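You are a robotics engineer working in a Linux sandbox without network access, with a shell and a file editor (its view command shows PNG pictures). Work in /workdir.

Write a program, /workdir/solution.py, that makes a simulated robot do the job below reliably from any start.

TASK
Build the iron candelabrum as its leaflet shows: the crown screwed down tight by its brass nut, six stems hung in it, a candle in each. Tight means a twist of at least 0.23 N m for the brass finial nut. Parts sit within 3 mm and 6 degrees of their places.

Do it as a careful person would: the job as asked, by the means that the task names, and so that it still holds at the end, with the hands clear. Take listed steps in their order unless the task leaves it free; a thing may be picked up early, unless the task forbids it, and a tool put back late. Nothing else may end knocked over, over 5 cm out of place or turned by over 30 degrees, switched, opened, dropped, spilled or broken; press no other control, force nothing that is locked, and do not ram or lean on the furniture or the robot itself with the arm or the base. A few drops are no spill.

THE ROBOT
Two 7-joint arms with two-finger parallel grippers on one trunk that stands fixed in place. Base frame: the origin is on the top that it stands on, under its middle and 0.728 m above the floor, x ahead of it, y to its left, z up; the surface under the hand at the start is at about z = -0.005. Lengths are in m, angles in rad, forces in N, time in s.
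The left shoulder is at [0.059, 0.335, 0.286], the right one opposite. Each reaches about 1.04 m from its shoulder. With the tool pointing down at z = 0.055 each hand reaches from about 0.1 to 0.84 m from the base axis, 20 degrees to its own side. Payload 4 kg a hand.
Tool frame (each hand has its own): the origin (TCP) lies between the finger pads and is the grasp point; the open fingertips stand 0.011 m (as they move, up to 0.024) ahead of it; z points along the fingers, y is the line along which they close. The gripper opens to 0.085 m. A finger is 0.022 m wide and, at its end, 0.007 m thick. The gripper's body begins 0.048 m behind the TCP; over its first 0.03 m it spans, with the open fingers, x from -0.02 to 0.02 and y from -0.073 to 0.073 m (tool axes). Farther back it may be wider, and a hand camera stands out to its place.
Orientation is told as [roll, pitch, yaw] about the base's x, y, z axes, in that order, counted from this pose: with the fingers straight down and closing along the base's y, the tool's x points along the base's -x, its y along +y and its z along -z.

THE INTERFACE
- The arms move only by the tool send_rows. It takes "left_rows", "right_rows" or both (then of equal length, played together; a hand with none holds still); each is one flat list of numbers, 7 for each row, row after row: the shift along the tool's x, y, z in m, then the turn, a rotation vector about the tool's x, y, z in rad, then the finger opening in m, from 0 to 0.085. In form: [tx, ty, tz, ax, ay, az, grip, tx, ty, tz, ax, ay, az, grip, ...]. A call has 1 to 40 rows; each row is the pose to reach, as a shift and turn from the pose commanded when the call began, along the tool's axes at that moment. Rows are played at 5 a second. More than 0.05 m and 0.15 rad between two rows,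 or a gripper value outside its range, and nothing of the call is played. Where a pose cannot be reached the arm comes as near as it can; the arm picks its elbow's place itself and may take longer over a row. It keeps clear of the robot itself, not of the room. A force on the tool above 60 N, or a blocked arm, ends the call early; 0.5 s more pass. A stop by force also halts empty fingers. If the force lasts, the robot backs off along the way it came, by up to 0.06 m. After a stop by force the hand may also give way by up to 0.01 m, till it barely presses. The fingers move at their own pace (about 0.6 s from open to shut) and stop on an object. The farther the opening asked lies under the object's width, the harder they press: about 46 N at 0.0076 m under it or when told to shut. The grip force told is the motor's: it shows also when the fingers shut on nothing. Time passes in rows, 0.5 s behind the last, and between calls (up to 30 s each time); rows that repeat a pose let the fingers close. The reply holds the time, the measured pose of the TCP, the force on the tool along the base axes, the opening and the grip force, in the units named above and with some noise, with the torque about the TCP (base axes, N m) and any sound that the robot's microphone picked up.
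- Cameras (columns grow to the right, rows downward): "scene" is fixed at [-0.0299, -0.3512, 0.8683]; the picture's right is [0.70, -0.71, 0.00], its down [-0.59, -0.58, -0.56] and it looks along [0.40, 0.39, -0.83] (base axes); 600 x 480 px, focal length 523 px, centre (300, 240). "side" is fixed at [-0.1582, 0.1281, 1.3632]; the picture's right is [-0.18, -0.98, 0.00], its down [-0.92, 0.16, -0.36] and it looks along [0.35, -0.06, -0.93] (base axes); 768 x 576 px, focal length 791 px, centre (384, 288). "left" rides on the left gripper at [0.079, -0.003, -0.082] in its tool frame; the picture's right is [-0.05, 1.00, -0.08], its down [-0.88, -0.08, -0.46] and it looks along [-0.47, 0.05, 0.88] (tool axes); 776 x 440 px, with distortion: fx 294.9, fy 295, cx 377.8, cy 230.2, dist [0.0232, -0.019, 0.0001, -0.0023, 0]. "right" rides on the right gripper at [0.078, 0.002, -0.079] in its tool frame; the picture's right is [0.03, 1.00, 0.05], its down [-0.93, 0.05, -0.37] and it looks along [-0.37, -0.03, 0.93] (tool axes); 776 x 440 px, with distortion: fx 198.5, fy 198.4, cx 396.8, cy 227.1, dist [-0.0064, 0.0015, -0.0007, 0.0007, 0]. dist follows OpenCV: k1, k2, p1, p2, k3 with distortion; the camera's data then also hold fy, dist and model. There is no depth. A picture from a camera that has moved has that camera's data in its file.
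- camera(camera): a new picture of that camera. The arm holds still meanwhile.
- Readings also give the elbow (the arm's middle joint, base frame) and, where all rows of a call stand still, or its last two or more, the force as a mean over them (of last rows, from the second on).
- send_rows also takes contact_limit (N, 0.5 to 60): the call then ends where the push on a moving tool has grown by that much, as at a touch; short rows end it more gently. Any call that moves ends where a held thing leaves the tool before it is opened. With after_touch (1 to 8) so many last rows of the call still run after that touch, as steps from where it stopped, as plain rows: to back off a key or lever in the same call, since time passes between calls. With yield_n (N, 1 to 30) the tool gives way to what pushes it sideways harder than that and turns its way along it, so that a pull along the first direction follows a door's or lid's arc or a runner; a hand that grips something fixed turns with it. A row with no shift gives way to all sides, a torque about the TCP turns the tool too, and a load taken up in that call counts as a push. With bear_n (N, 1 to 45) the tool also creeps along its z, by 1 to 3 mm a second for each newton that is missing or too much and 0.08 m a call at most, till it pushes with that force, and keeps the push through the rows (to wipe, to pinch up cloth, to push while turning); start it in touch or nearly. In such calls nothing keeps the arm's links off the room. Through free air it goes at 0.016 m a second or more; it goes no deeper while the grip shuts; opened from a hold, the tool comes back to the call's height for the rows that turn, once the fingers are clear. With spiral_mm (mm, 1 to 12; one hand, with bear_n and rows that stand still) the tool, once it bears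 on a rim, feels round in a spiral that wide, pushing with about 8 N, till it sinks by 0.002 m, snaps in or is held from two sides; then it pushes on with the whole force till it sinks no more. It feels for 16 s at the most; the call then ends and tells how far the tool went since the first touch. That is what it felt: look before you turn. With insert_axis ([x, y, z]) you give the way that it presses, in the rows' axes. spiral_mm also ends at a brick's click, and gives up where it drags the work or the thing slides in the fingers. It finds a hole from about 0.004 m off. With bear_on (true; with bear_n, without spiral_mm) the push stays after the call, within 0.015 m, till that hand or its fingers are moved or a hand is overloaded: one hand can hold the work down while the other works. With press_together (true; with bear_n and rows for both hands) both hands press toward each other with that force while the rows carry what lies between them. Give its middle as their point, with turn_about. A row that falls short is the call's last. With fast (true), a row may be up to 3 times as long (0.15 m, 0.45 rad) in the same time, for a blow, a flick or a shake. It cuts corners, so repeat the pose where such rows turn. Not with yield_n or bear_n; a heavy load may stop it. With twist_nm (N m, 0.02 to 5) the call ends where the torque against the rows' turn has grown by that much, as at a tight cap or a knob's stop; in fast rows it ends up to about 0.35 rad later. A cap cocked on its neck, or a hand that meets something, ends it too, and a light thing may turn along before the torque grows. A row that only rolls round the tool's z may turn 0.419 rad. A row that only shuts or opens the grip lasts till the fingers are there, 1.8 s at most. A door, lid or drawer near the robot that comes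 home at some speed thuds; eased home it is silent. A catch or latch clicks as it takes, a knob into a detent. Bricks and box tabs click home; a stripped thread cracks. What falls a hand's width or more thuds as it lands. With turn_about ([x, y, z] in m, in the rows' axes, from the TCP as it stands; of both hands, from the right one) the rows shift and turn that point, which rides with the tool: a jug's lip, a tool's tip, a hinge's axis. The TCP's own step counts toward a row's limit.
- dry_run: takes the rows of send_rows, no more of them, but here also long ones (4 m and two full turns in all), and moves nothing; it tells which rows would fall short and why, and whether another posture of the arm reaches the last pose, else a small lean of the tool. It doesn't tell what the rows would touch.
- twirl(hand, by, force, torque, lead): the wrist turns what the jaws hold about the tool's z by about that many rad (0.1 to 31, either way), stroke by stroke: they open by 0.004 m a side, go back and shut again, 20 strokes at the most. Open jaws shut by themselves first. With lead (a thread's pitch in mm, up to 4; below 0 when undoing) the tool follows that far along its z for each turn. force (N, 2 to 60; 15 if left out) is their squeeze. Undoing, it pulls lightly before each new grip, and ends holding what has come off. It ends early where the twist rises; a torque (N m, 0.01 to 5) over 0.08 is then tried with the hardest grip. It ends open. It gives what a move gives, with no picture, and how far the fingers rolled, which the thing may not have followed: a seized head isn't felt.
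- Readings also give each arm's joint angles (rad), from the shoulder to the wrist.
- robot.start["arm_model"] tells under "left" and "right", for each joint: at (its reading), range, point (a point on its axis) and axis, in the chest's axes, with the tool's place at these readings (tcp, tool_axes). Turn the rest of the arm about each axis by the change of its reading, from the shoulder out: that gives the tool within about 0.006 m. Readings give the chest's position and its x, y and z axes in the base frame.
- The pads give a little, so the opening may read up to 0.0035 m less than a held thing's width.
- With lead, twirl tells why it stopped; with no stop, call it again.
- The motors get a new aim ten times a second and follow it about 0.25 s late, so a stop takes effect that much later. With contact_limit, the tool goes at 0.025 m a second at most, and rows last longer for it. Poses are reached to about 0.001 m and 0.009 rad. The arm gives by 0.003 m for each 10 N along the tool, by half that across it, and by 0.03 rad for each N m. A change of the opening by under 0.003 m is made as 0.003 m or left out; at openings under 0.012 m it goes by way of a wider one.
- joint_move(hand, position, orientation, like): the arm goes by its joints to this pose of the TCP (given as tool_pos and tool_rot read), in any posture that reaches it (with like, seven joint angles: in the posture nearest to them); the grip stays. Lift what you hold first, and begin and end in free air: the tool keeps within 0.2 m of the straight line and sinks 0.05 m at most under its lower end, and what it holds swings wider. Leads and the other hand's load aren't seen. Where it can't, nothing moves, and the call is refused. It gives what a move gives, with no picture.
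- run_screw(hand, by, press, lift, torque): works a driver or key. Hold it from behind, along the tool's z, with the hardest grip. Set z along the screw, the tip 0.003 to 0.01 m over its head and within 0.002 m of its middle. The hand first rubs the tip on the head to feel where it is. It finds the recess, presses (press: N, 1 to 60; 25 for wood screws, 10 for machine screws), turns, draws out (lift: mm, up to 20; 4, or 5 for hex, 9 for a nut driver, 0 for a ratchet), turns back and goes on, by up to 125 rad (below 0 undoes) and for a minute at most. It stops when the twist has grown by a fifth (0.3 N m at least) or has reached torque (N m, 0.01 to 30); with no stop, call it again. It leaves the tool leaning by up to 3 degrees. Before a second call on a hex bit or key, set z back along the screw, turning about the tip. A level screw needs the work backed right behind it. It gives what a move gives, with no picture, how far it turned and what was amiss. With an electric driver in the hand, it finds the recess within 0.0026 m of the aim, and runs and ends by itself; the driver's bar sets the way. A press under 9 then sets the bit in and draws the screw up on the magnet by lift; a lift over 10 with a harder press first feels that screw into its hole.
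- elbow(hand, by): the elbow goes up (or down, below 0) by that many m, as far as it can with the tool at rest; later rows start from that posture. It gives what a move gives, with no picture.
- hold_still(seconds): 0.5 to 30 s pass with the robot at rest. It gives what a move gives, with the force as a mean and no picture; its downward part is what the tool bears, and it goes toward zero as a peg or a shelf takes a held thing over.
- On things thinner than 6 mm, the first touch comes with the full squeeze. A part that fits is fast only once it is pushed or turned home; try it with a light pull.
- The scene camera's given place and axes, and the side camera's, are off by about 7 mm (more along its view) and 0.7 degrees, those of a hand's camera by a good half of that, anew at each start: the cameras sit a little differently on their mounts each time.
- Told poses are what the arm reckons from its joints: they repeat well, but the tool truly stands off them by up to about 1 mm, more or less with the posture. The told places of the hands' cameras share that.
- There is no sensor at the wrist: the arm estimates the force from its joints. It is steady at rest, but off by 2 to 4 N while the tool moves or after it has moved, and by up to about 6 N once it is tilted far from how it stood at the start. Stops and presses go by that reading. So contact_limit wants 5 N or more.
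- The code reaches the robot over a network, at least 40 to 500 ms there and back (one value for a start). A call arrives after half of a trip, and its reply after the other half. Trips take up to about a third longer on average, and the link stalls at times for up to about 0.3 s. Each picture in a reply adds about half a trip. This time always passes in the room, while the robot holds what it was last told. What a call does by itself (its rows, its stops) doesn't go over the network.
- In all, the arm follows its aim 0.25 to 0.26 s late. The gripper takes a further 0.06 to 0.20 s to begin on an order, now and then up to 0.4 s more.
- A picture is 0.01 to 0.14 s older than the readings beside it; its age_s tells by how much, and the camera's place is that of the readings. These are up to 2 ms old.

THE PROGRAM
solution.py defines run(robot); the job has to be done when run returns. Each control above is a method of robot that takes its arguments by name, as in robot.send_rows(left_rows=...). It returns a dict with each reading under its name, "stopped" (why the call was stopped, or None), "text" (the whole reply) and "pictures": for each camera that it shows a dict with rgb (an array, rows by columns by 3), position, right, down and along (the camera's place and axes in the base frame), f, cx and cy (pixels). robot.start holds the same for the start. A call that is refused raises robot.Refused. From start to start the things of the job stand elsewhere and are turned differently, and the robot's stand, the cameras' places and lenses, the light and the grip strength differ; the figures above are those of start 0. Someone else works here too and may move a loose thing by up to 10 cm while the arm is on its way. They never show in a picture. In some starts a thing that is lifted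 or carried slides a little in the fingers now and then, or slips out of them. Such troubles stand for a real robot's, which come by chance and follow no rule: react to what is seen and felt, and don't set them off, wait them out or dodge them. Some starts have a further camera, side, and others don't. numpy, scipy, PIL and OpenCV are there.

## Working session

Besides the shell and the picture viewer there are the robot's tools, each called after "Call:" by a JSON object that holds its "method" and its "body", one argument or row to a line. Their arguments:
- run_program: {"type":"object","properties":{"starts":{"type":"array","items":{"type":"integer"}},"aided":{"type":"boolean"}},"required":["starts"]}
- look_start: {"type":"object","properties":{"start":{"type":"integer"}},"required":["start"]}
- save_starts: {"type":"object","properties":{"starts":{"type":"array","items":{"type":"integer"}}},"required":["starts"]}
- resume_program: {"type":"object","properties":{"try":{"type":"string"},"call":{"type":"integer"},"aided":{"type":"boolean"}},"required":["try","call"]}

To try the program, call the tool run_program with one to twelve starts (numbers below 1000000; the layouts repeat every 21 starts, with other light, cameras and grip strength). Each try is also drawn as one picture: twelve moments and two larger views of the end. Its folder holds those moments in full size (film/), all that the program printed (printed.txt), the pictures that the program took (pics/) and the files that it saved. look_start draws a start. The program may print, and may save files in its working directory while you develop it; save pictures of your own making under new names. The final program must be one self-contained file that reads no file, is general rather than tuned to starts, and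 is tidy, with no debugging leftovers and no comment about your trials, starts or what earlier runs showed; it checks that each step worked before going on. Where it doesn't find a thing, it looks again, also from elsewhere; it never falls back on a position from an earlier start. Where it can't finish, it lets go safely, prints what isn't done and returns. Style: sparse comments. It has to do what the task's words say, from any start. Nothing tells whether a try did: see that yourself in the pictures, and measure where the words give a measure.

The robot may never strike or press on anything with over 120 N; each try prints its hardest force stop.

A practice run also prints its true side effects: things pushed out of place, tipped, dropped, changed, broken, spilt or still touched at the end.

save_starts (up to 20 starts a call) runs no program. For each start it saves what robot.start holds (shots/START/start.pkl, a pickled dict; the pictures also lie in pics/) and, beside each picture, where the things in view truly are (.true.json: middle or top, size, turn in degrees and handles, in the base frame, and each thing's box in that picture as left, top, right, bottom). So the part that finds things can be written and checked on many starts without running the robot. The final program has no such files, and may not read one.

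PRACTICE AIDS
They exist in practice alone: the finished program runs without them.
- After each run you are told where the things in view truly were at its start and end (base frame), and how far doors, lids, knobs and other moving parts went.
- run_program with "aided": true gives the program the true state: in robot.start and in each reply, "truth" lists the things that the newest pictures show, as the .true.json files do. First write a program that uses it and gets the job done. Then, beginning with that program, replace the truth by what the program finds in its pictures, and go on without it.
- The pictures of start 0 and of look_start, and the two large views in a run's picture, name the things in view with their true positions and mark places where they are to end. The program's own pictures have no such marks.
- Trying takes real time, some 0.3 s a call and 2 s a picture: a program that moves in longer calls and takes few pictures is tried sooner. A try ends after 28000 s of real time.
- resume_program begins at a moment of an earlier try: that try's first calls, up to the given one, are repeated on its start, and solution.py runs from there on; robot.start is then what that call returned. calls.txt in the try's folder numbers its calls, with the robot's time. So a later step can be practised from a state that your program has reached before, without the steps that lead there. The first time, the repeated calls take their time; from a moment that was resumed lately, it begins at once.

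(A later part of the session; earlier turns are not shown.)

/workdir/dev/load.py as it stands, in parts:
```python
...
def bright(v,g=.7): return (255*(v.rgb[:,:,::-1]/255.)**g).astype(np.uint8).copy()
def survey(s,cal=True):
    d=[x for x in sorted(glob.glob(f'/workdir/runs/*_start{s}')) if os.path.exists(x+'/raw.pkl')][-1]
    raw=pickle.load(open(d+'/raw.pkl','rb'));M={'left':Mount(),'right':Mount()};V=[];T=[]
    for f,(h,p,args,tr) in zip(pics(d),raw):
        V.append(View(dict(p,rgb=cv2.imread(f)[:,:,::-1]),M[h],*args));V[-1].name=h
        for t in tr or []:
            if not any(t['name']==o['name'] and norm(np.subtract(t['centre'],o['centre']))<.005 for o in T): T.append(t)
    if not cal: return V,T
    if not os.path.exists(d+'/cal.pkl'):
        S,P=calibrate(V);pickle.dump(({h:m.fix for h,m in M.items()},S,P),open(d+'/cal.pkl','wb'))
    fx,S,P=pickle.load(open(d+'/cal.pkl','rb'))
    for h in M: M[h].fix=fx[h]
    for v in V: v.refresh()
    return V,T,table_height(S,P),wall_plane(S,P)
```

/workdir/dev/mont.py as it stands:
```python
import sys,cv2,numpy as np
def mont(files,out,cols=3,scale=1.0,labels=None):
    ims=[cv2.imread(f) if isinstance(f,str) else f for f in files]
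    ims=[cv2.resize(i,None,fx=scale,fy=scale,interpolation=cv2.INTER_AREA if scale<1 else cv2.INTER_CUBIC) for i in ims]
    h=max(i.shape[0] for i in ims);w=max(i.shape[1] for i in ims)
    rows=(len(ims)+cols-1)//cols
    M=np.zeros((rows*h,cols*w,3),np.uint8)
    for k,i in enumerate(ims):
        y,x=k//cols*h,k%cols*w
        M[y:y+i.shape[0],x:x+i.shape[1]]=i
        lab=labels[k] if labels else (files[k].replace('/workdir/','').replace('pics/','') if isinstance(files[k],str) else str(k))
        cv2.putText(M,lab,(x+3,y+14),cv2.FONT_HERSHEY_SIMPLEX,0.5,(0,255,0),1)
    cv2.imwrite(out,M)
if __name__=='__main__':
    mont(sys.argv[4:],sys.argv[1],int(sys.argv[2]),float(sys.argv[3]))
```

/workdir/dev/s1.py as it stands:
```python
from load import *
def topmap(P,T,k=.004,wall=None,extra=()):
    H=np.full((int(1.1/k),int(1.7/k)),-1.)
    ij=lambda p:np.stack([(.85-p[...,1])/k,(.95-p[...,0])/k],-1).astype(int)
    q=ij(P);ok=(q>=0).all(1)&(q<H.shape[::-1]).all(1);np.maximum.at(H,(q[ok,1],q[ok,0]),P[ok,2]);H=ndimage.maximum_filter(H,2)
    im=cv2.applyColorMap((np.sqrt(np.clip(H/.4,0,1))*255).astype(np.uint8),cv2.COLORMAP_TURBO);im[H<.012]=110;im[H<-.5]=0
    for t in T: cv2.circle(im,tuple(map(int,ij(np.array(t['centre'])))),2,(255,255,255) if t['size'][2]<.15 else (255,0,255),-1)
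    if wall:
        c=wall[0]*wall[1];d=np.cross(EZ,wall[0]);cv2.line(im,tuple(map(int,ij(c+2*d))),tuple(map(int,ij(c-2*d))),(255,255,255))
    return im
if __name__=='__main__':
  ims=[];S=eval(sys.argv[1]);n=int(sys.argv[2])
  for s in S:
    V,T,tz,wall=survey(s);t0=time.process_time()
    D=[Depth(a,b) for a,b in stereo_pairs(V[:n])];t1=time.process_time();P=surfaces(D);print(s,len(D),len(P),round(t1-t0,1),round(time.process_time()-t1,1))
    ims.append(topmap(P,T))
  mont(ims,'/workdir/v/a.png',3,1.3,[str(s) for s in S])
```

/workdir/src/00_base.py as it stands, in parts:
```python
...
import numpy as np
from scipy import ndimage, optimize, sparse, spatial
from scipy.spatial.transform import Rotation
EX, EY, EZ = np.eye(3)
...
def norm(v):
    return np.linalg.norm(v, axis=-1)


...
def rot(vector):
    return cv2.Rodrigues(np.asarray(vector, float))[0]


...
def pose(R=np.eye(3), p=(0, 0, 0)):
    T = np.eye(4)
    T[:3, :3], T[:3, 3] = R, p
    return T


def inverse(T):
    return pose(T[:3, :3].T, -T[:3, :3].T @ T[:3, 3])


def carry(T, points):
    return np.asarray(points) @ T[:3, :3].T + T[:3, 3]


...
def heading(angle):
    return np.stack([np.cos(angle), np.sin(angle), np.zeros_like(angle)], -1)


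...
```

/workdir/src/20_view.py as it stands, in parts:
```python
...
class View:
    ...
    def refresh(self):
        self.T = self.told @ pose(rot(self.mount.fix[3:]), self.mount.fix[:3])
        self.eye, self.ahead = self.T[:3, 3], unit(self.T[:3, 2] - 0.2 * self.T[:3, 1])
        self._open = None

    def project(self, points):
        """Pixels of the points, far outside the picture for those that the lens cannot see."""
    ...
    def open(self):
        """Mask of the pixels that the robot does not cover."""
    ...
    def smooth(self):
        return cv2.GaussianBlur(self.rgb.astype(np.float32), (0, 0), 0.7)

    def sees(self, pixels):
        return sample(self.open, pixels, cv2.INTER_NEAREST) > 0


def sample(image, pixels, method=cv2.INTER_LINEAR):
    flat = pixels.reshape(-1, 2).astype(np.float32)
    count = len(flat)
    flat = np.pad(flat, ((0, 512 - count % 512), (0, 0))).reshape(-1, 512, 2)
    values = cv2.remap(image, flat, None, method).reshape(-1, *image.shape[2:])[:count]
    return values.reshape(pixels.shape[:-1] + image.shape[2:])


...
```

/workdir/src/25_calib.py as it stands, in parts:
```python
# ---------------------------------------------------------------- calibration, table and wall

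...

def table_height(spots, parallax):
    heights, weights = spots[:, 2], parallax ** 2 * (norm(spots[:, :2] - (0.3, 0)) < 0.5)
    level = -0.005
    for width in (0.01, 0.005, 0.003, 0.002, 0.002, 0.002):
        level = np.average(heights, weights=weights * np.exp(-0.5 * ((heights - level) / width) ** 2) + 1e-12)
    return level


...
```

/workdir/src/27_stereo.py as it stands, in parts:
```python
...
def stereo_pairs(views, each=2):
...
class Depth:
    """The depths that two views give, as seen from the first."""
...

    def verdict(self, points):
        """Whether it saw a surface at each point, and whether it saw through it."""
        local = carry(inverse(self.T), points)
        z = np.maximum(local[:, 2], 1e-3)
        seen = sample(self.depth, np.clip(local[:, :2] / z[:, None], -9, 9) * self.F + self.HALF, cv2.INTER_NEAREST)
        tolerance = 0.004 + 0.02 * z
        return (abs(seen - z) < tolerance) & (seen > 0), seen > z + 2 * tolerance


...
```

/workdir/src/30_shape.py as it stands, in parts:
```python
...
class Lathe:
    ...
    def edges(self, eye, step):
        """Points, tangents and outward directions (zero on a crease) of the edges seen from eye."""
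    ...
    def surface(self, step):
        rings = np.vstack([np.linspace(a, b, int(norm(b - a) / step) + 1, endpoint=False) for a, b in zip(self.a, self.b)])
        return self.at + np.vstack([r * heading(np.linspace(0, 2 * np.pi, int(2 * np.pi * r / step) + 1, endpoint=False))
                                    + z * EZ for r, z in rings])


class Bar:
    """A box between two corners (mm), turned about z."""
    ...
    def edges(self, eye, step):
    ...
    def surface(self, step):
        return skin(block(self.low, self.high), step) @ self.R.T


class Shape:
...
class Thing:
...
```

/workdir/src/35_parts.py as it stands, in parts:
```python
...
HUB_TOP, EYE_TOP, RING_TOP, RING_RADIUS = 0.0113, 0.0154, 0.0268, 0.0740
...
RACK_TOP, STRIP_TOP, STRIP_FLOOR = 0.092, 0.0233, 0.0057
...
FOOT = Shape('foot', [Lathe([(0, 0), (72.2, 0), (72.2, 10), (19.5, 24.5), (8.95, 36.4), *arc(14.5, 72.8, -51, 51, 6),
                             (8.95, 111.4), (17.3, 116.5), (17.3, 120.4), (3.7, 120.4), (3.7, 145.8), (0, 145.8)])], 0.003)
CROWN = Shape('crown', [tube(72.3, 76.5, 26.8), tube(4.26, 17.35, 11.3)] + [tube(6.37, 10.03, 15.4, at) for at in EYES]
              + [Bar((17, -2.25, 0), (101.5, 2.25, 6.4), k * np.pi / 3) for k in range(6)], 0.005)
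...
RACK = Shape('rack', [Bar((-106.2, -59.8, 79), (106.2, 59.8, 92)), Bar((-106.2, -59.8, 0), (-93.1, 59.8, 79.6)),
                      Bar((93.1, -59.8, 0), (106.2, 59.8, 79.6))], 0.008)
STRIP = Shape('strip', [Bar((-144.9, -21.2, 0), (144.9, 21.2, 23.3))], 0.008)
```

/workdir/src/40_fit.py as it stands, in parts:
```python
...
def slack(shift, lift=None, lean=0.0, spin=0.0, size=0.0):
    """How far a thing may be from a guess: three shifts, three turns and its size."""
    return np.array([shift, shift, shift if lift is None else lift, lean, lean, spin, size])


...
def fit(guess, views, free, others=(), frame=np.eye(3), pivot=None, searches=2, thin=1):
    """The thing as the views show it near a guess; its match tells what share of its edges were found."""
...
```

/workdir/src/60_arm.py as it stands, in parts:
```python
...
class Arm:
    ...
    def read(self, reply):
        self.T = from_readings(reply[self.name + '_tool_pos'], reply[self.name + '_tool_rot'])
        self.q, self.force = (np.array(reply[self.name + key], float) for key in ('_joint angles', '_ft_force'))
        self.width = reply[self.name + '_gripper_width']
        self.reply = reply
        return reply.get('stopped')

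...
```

View /workdir/v/a.png

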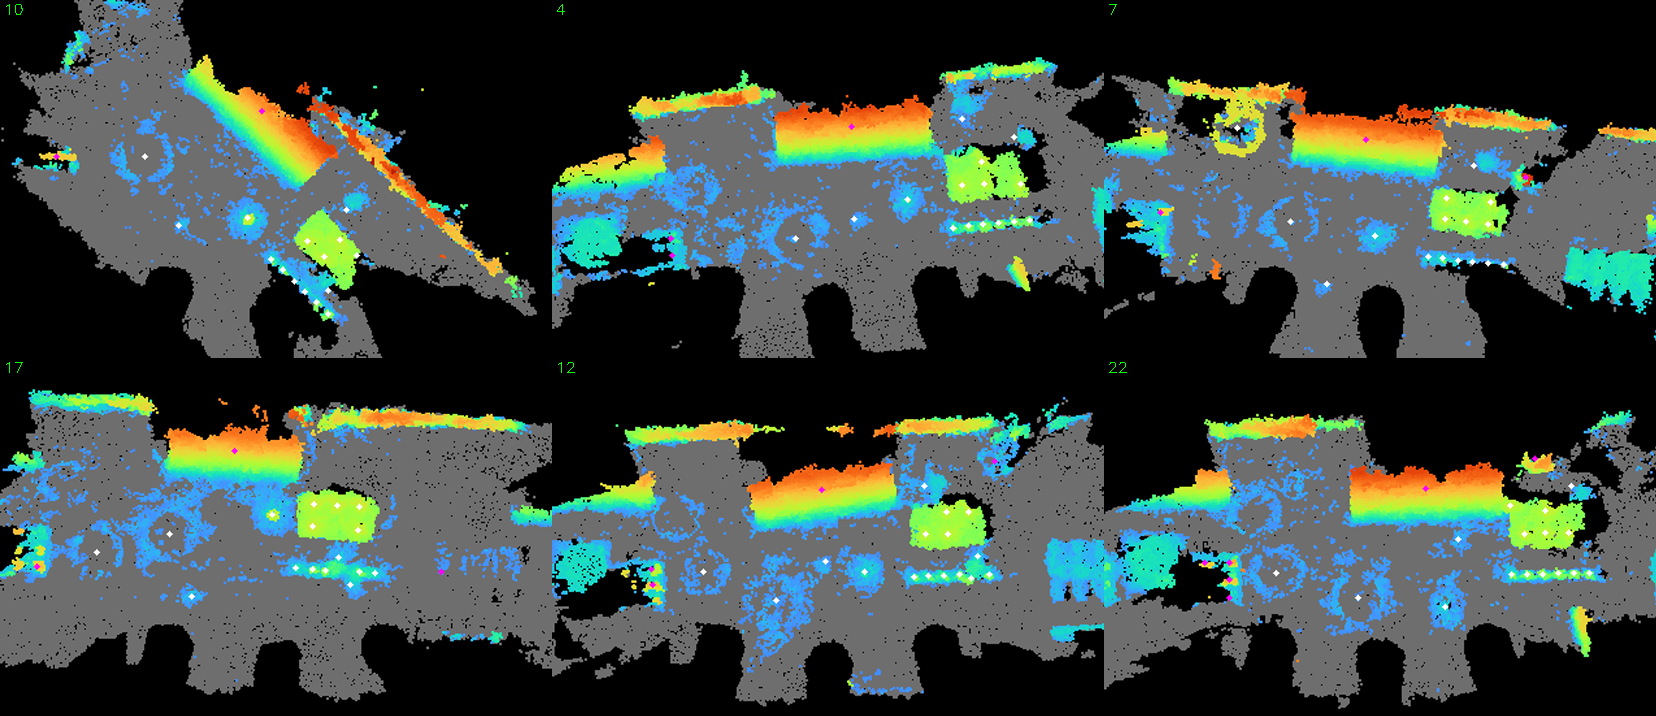

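```bash
cd /workdir && python3 - <<'EOF'
p='/workdir/src/25_calib.py';s=open(p).read()
s=s[:s.index('def table_height')].replace('calibration, table and wall','calibration')
open(p,'w').write(s)
p='/workdir/src/27_stereo.py';s=open(p).read()
s=s[:s.index('    def verdict')]+'''    def beyond(self, points):
        """How far behind each point it saw a surface, in tolerances (NaN where it saw none), and that surface."""
        local = carry(inverse(self.T), points)
        z = np.maximum(local[:, 2], 1e-3)
        seen = sample(self.depth, np.clip(local[:, :2] / z[:, None], -9, 9) * self.F + self.HALF, cv2.INTER_NEAREST)
        return np.where(seen > 0, (seen - z) / (0.004 + 0.02 * z), np.nan), carry(self.T, local * (seen / z)[:, None])


def voxels(points, size):
    cells = np.floor(points / size).astype(np.int64) + 2 ** 15
    return points[np.unique(cells @ (2 ** 32, 2 ** 16, 1), return_index=True)[1]]


def poll(depths, points):
    """How many depth maps show a surface at each point, how many see through it, and the mean of those surfaces."""
    agree, deny, total = np.zeros(len(points)), np.zeros(len(points)), np.zeros_like(points)
    for depth in depths:
        miss, there = depth.beyond(points)
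        agree += abs(miss) < 1
        deny += miss > 1.5
        total += there * (abs(miss) < 1)[:, None]
    return agree, deny, total / np.maximum(agree, 1)[:, None]


def surfaces(depths):
    points = voxels(np.vstack([d.points[(d.points[:, 2] > -0.04) & (norm(d.points - 0.3 * EX) < 1)] for d in depths]), 0.007)
    agree, deny, points = poll(depths, points)
    return voxels(points[(agree >= 2) & (agree > deny)], 0.007)


def table_height(points):
    heights, level = points[norm(points - 0.3 * EX) < 0.35, 2], -0.005
    for width in (0.01, 0.005, 0.003, 0.003, 0.003):
        level = np.average(heights, weights=np.exp(-0.5 * ((heights - level) / width) ** 2) + 1e-12)
    return level


def wall_plane(points):
    """The wall behind the bench as (normal toward it, distance), or None."""
    high = points[points[:, 2] > 0.04]
    normals, distances = heading(np.radians(np.arange(-70, 71))), np.arange(0.35, 1.2, 0.005)
    votes, everything = (np.array([np.histogram(some @ n, distances)[0] for n in normals], float) for some in (high, points[::4]))
    behind = np.roll(everything.sum(axis=1, keepdims=True) - everything.cumsum(axis=1), -6, axis=1)
    score = 4 * ndimage.gaussian_filter1d(votes, 1.5, axis=1) - 2 * behind
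    a, d = np.unravel_index(score.argmax(), score.shape)
    return (normals[a], distances[d]) if score[a, d] > 80 else None


'''
open(p,'w').write(s)
p='/workdir/dev/load.py';s=open(p).read()
s=s.replace("    return V,T,table_height(S,P),wall_plane(S,P)","""    if not os.path.exists(d+'/pts.pkl'): pickle.dump(surfaces([Depth(a,b) for a,b in stereo_pairs(V)]),open(d+'/pts.pkl','wb'))
    C=pickle.load(open(d+'/pts.pkl','rb'))
    return V,T,table_height(C),C""")
open(p,'w').write(s)
EOF
cat > src/45_find.py <<'EOF'
# ---------------------------------------------------------------- finding the big things

class Grid:
    def __init__(self, low, high, step):
        self.low, self.step = np.array(low, float), step
        self.points = np.stack(np.meshgrid(*(np.arange(a, b + step / 2, step) for a, b in zip(low, high)), indexing='ij'), -1)

    def index(self, points):
        return np.moveaxis((points - self.low) / self.step, -1, 0)


def peaks(score, spacing, count):
    top = np.argwhere((score == ndimage.maximum_filter(score, spacing)) & (score > 0))
    return [tuple(at) for at in top[np.argsort(-score[tuple(top.T)])[:count]]]


def level_edges(views, grid):
    """The edges on which the views agree at the level of a flat grid, as complex numbers with twice their angle."""
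    total, count = 0, 2
    for view in views:
        pixels = view.project(grid.points[:, :, 0])
        tones = sample(view.smooth(), pixels)
        seen = cv2.erode(view.sees(pixels).astype(np.uint8), None)
        slope = (cv2.Sobel(tones, -1, 0, 1) + 1j * cv2.Sobel(tones, -1, 1, 0)) / (8 * tones.mean(axis=2, keepdims=True) + 80)
        total, count = total + seen * (slope ** 2).mean(axis=2) / ((abs(slope) ** 2).mean(axis=2) + 0.06 ** 2), count + seen
    return total / count


def circle(radius):
    normals = np.exp(2j * np.pi * np.arange(120) / 120)
    return radius * normals, normals


def rectangle(bar):
    x, y = bar.high[:2]
    sides = [(a * n + 1j * n * t, n) for a, b, n in ((x, y, 1), (y, x, 1j), (x, y, -1), (y, x, -1j)) for t in np.arange(-b, b, 0.004)]
    return np.array(sides).T


# The outline by which each is found, its height, and the turns to try.
OUTLINES = {FOOT: (circle(0.0722), 0.008, [0]), CROWN: (circle(RING_RADIUS), 0.022, [0]),
            RACK: (rectangle(RACK.solids[0]), RACK_TOP, np.radians(np.arange(0, 180, 3))),
            STRIP: (rectangle(STRIP.solids[0]), STRIP_TOP, np.radians(np.arange(0, 180, 3)))}


def best_views(thing, views, count=5):
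    points = thing.points()[::len(thing.shape.points) // 40]
    worth = [view.sees(view.project(points)).mean() * view.f[0] ** 0.5 / norm(points[0] - view.eye) for view in views]
    return [views[k] for k in np.argsort(worth)[-count:]]


def find_big(shape, views, low, high, table, sizes):
    (outline, normals), height, yaws = OUTLINES[shape]
    level = table + height * np.mean(sizes)
    grid = Grid((*low[:2], level), (*high[:2], level), 0.003)
    spectrum = fft.fft2(ndimage.gaussian_filter(level_edges(views, grid), 0.8).astype(np.complex64))
    best, choice = np.zeros(spectrum.shape), np.zeros(spectrum.shape + (2,))
    for size, yaw in itertools.product(sizes, yaws):
        spots, template = outline * size * np.exp(1j * yaw) / grid.step, np.zeros_like(spectrum)
        np.add.at(template, (spots.real.round().astype(int), spots.imag.round().astype(int)), (normals * np.exp(1j * yaw)) ** 2)
        score = fft.ifft2(spectrum * fft.fft2(template).conj()).real
        choice[score > best], best = (size, yaw), np.maximum(score, best)
    found = []
    for at in peaks(best, 9, 6):
        size, yaw = choice[at]
        for spin in np.radians([0, 20, 40] if shape is CROWN else [0]):
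            guess = Thing(shape, pose(rot(EZ * (yaw + spin)), (*grid.points[at][0, :2], table)), size)
            free = slack(0.003, 0.0007, 0, 0.1 if shape is CROWN else 0.02, 0.015 * (len(sizes) > 1))
            found.append(fit(guess, best_views(guess, views), free, thin=2))
        if max(thing.match for thing in found) > SURE:
            break
    return max(found, key=lambda thing: thing.match, default=None)


SURE = 0.5
EOF
sed -i 's/from scipy import ndimage, optimize, sparse, spatial/from scipy import fft, ndimage, optimize, spatial/' src/00_base.py
cd dev && cat > s2.py <<'EOF'
from s1 import *
for s in eval(sys.argv[1]):
    V,T,tz,C=survey(s);t0=time.process_time()
    f=lambda w:w and (round(np.degrees(np.arctan2(w[0][1],w[0][0]))),round(float(w[1]),3))
    w8=wall_plane(surfaces([Depth(a,b) for a,b in stereo_pairs(V[:4])])) if len(sys.argv)>2 else None
    ft=[t for t in T if t['name']=='candelabrum foot'][0];cr=[t for t in T if t['name']=='iron crown ring'][0]
    t0=time.process_time();lo,hi=(-.15,-.85),(.8,.75)
    F=find_big(FOOT,V,lo,hi,tz,np.arange(.91,1.1,.03));O=[find_big(k,V,lo,hi,tz,[F.size]) for k in(CROWN,RACK,STRIP)]
    F2,C2=(fit(x,V,slack(.001,.001,0,.01,.01),searches=0) for x in (F,O[0]))
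    print(s,f(w8),f(wall_plane(C)),'tz',round(tz*1000,1),(np.array([F2.T[2,3],C2.T[2,3]])*1000).round(1),ft['foot_top_z'][0],'size',np.round([F.size,F2.size,C2.size,ft['size'][2]/.1458],3),((F2.T[:2,3]-ft['centre'][:2])*1000).round(1),((C2.T[:2,3]-cr['centre'][:2])*1000).round(1),np.round([x.match for x in [F]+O],2),round(time.process_time()-t0,1))
EOF
python3 s2.py "[10,4,7,17,12,22]" 1
```

```text
10 (-44, 0.54) (-44, 0.545) tz -5.3 [-4.9 -4.6] -0.006 size [1.005 1.002 1.004 1.008] [ 0.6 -0.5] [ 1.6 -0.6] [0.74 0.6  0.61 0.65] 4.5
4 (5, 0.675) (6, 0.67) tz -4.1 [-5.4 -5.2] -0.004 size [0.985 0.98  0.984 0.981] [-0.4 -0.2] [-0.3  1. ] [0.73 0.56 0.62 0.65] 4.6
7 (-6, 0.615) (-6, 0.615) tz -5.6 [-6.3 -7.2] -0.006 size [0.97  0.968 0.971 0.967] [-0.7 -0.7] [-0.2 -0.6] [0.77 0.64 0.68 0.76] 4.4
17 (-4, 0.78) (-3, 0.785) tz -2.3 [-1.6 -2.4] -0.002 size [1.005 0.999 1.004 1.001] [1.  0.3] [ 0.2 -0.3] [0.68 0.68 0.67 0.63] 4.9
12 (1, 0.735) (2, 0.73) tz -1.8 [-3.7 -3.1] -0.006 size [0.962 0.961 0.965 0.967] [-0.9  0.8] [-0.7  1.2] [0.77 0.58 0.67 0.66] 4.8
22 (1, 0.735) (2, 0.74) tz -3.3 [-3.1 -3.5] -0.003 size [0.983 0.983 0.985 0.988] [ 1.  -0.3] [0.6 0.3] [0.8  0.64 0.59 0.71] 4.8
```

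```bash
cd /workdir/dev && cat > s3.py <<'EOF'
from s1 import *
import copy
def draw(v,things,k=3,pad=25,g=.6,others=True):
    P=np.vstack([v.project(t.points()) for t in things]);a=np.maximum(P.min(0)-pad,0).astype(int);b=np.minimum(P.max(0)+pad,v.size).astype(int)
    im=cv2.resize(bright(v,g)[a[1]:b[1],a[0]:b[0]],None,fx=k,fy=k,interpolation=cv2.INTER_CUBIC)
    for t in things:
        p,n,o=t.edges(v,[x for x in things if x is not t])
        for q,oo in zip((v.project(p)-a+.5)*k,o): cv2.circle(im,(int(q[0]),int(q[1])),1,(0,255,0) if oo else (255,100,0),-1)
    return im
PADS=Shape('pads',[Bar((-11,s*46.4-3.75,-26),(11,s*46.4+3.75,11)) for s in(-1,1)],.0015)
if __name__=='__main__':
  ims=[]
  for s in eval(sys.argv[1]):
    V,T,tz,C=survey(s)
    for h in('left','right'):
        W=[v for v in V if v.name==h];m=copy.copy(W[0]);m.rgb=np.mean([v.rgb for v in W],0);tool=m.tool;m.tool=None;m.body=[];m.refresh()
        f=fit(Thing(PADS,tool,1),[m],slack(.002));print(s,h,m.opening,(carry(inverse(tool),f.T[:3,3])*1000).round(2),round(f.match,2))
        if h=='left': ims.append(draw(m,[f],2.5,15))
  mont(ims[:4],'/workdir/v/a.png',2)
EOF
python3 s3.py "[10,4,7,17,12,22]"
```

```text
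10 left 0.0853 [ 0.04 -0.5   0.32] 0.46
10 right 0.0853 [-1.61 -0.63  0.55] 0.45
4 left 0.0851 [ 0.56 -0.1  -0.95] 0.4
4 right 0.0851 [0.22 0.02 0.26] 0.47
7 left 0.0851 [ 0.13 -0.28  0.3 ] 0.47
7 right 0.0851 [ 0.26  0.04 -0.89] 0.44
17 left 0.0853 [-0.43 -0.03 -0.56] 0.45
17 right 0.0853 [1.02 0.42 0.36] 0.44
12 left 0.0853 [-0.28  0.21  0.02] 0.43
12 right 0.0853 [ 0.19  0.94 -0.27] 0.43
22 left 0.0851 [ 0.49  0.46 -0.04] 0.43
22 right 0.0851 [-0.51  0.3   0.22] 0.48
```

View /workdir/v/a.png

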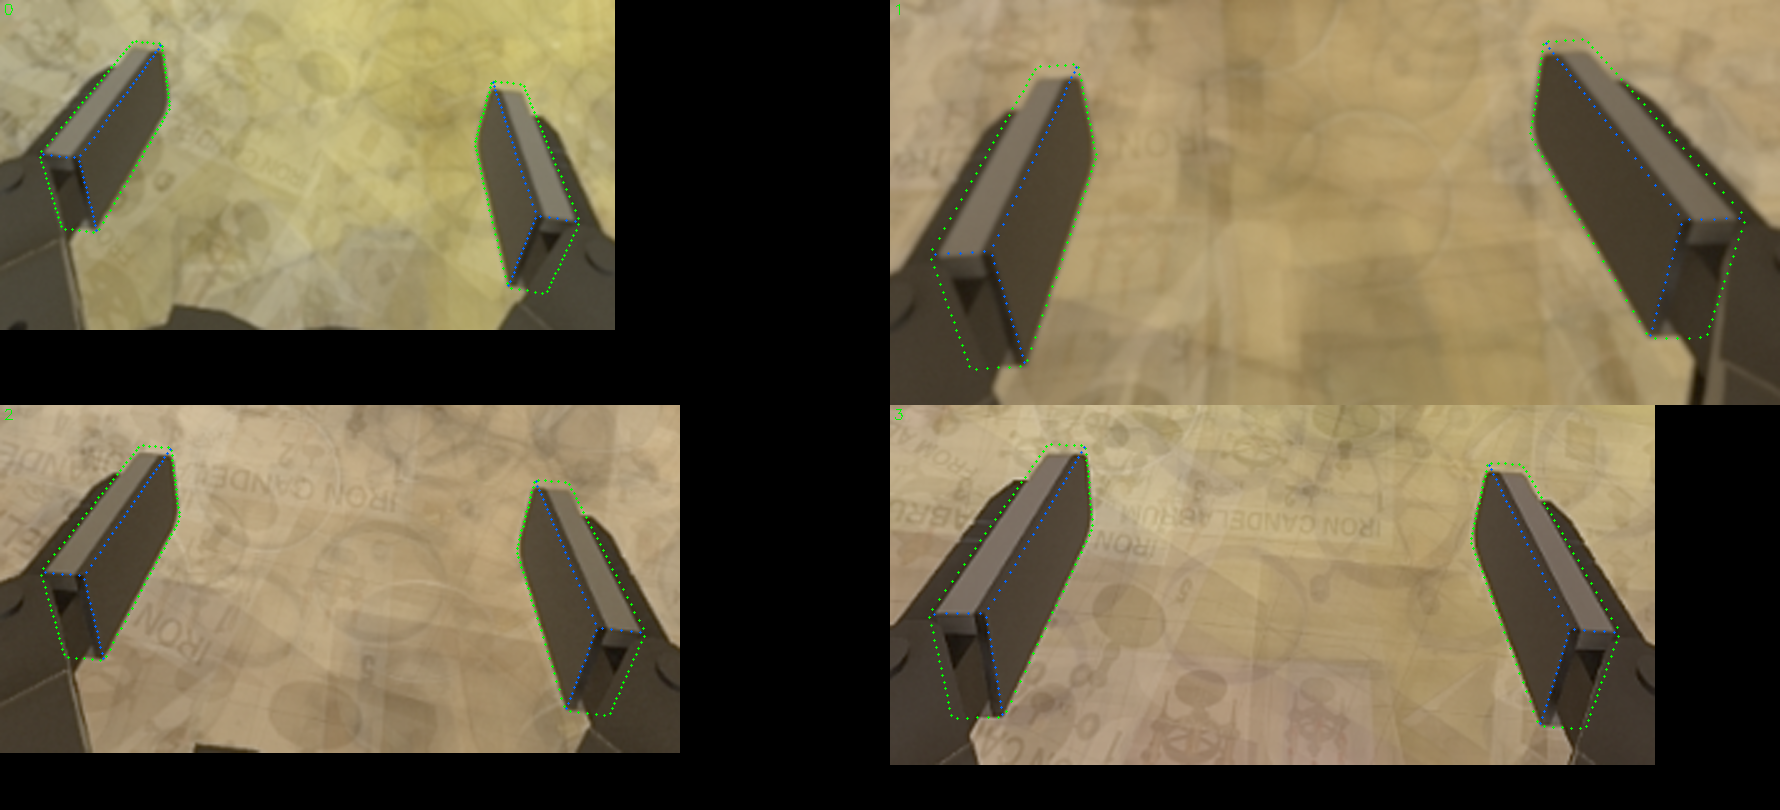

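```bash
cd /workdir/dev && cat > s4.py <<'EOF'
from s3 import *
M=[]
for s in [10,4,7,17,12,22]:
    V,T,tz,C=survey(s)
    for h in('left','right'):
        W=[v for v in V if v.name==h];m=copy.copy(W[0]);m.rgb=np.mean([v.rgb for v in W],0).astype(np.float32);tool=m.tool;m.tool=None;m.body=[];m.refresh();M.append((m,tool))
def go(p):
    w,t,x,a,b=p
    S=Shape('pads',[Bar((-x,s*(w+t/2)-t/2,a),(x,s*(w+t/2)+t/2,b)) for s in(-1,1)],.001)
    F=[fit(Thing(S,tool,1),[m],slack(.0015)) for m,tool in M];R=np.array([carry(inverse(tool),f.T[:3,3]) for f,(m,tool) in zip(F,M)])*1000
    return np.mean([f.match for f in F]),R,F
p=np.array([42.6,6.8,11,-27.5,9.5]);best=go(p)[0]
for st in(1,.5,.25,.12):
  for rep in range(2):
    for k in (1,2,3,4):
        for d in(st,-st):
            q=p.copy();q[k]+=d;v=go(q)[0]
            if v>best: p,best=q,v
  R=go(p)[1];print(p,best,R.mean(0),R.std(0))
print(R.T.round(1))
F=go(p)[2];mont([draw(M[k][0],[F[k]],2.5,15) for k in(1,2)],'/workdir/v/a.png',2)
EOF
python3 s4.py
```

```text
[ 42.6   6.8  11.  -27.5   9.5] 0.6074965619539737 [0.191  0.0842 1.3632] [0.5654 0.4408 0.4674]
[ 42.6   6.3  11.  -27.5   9.5] 0.6336770523429635 [0.6022 0.0894 1.2409] [0.5715 0.4465 0.4558]
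[ 42.6    6.3   11.   -27.75   9.5 ] 0.6347884307281201 [0.6043 0.0886 1.4661] [0.5685 0.4458 0.4564]
[ 42.6    6.42  11.   -27.63   9.5 ] 0.6396418221097481 [0.5053 0.0879 1.3905] [0.5698 0.4455 0.4584]
[[ 0.7 -1.   0.7  1.   0.7  0.5  0.1  1.4  0.7  0.5  0.7  0.1]
 [-0.5 -0.7 -0.1  0.  -0.3  0.  -0.   0.4  0.5  1.   0.5  0.3]
 [ 1.8  2.   0.6  1.7  1.8  0.7  0.9  1.8  1.1  1.2  1.5  1.6]]
```

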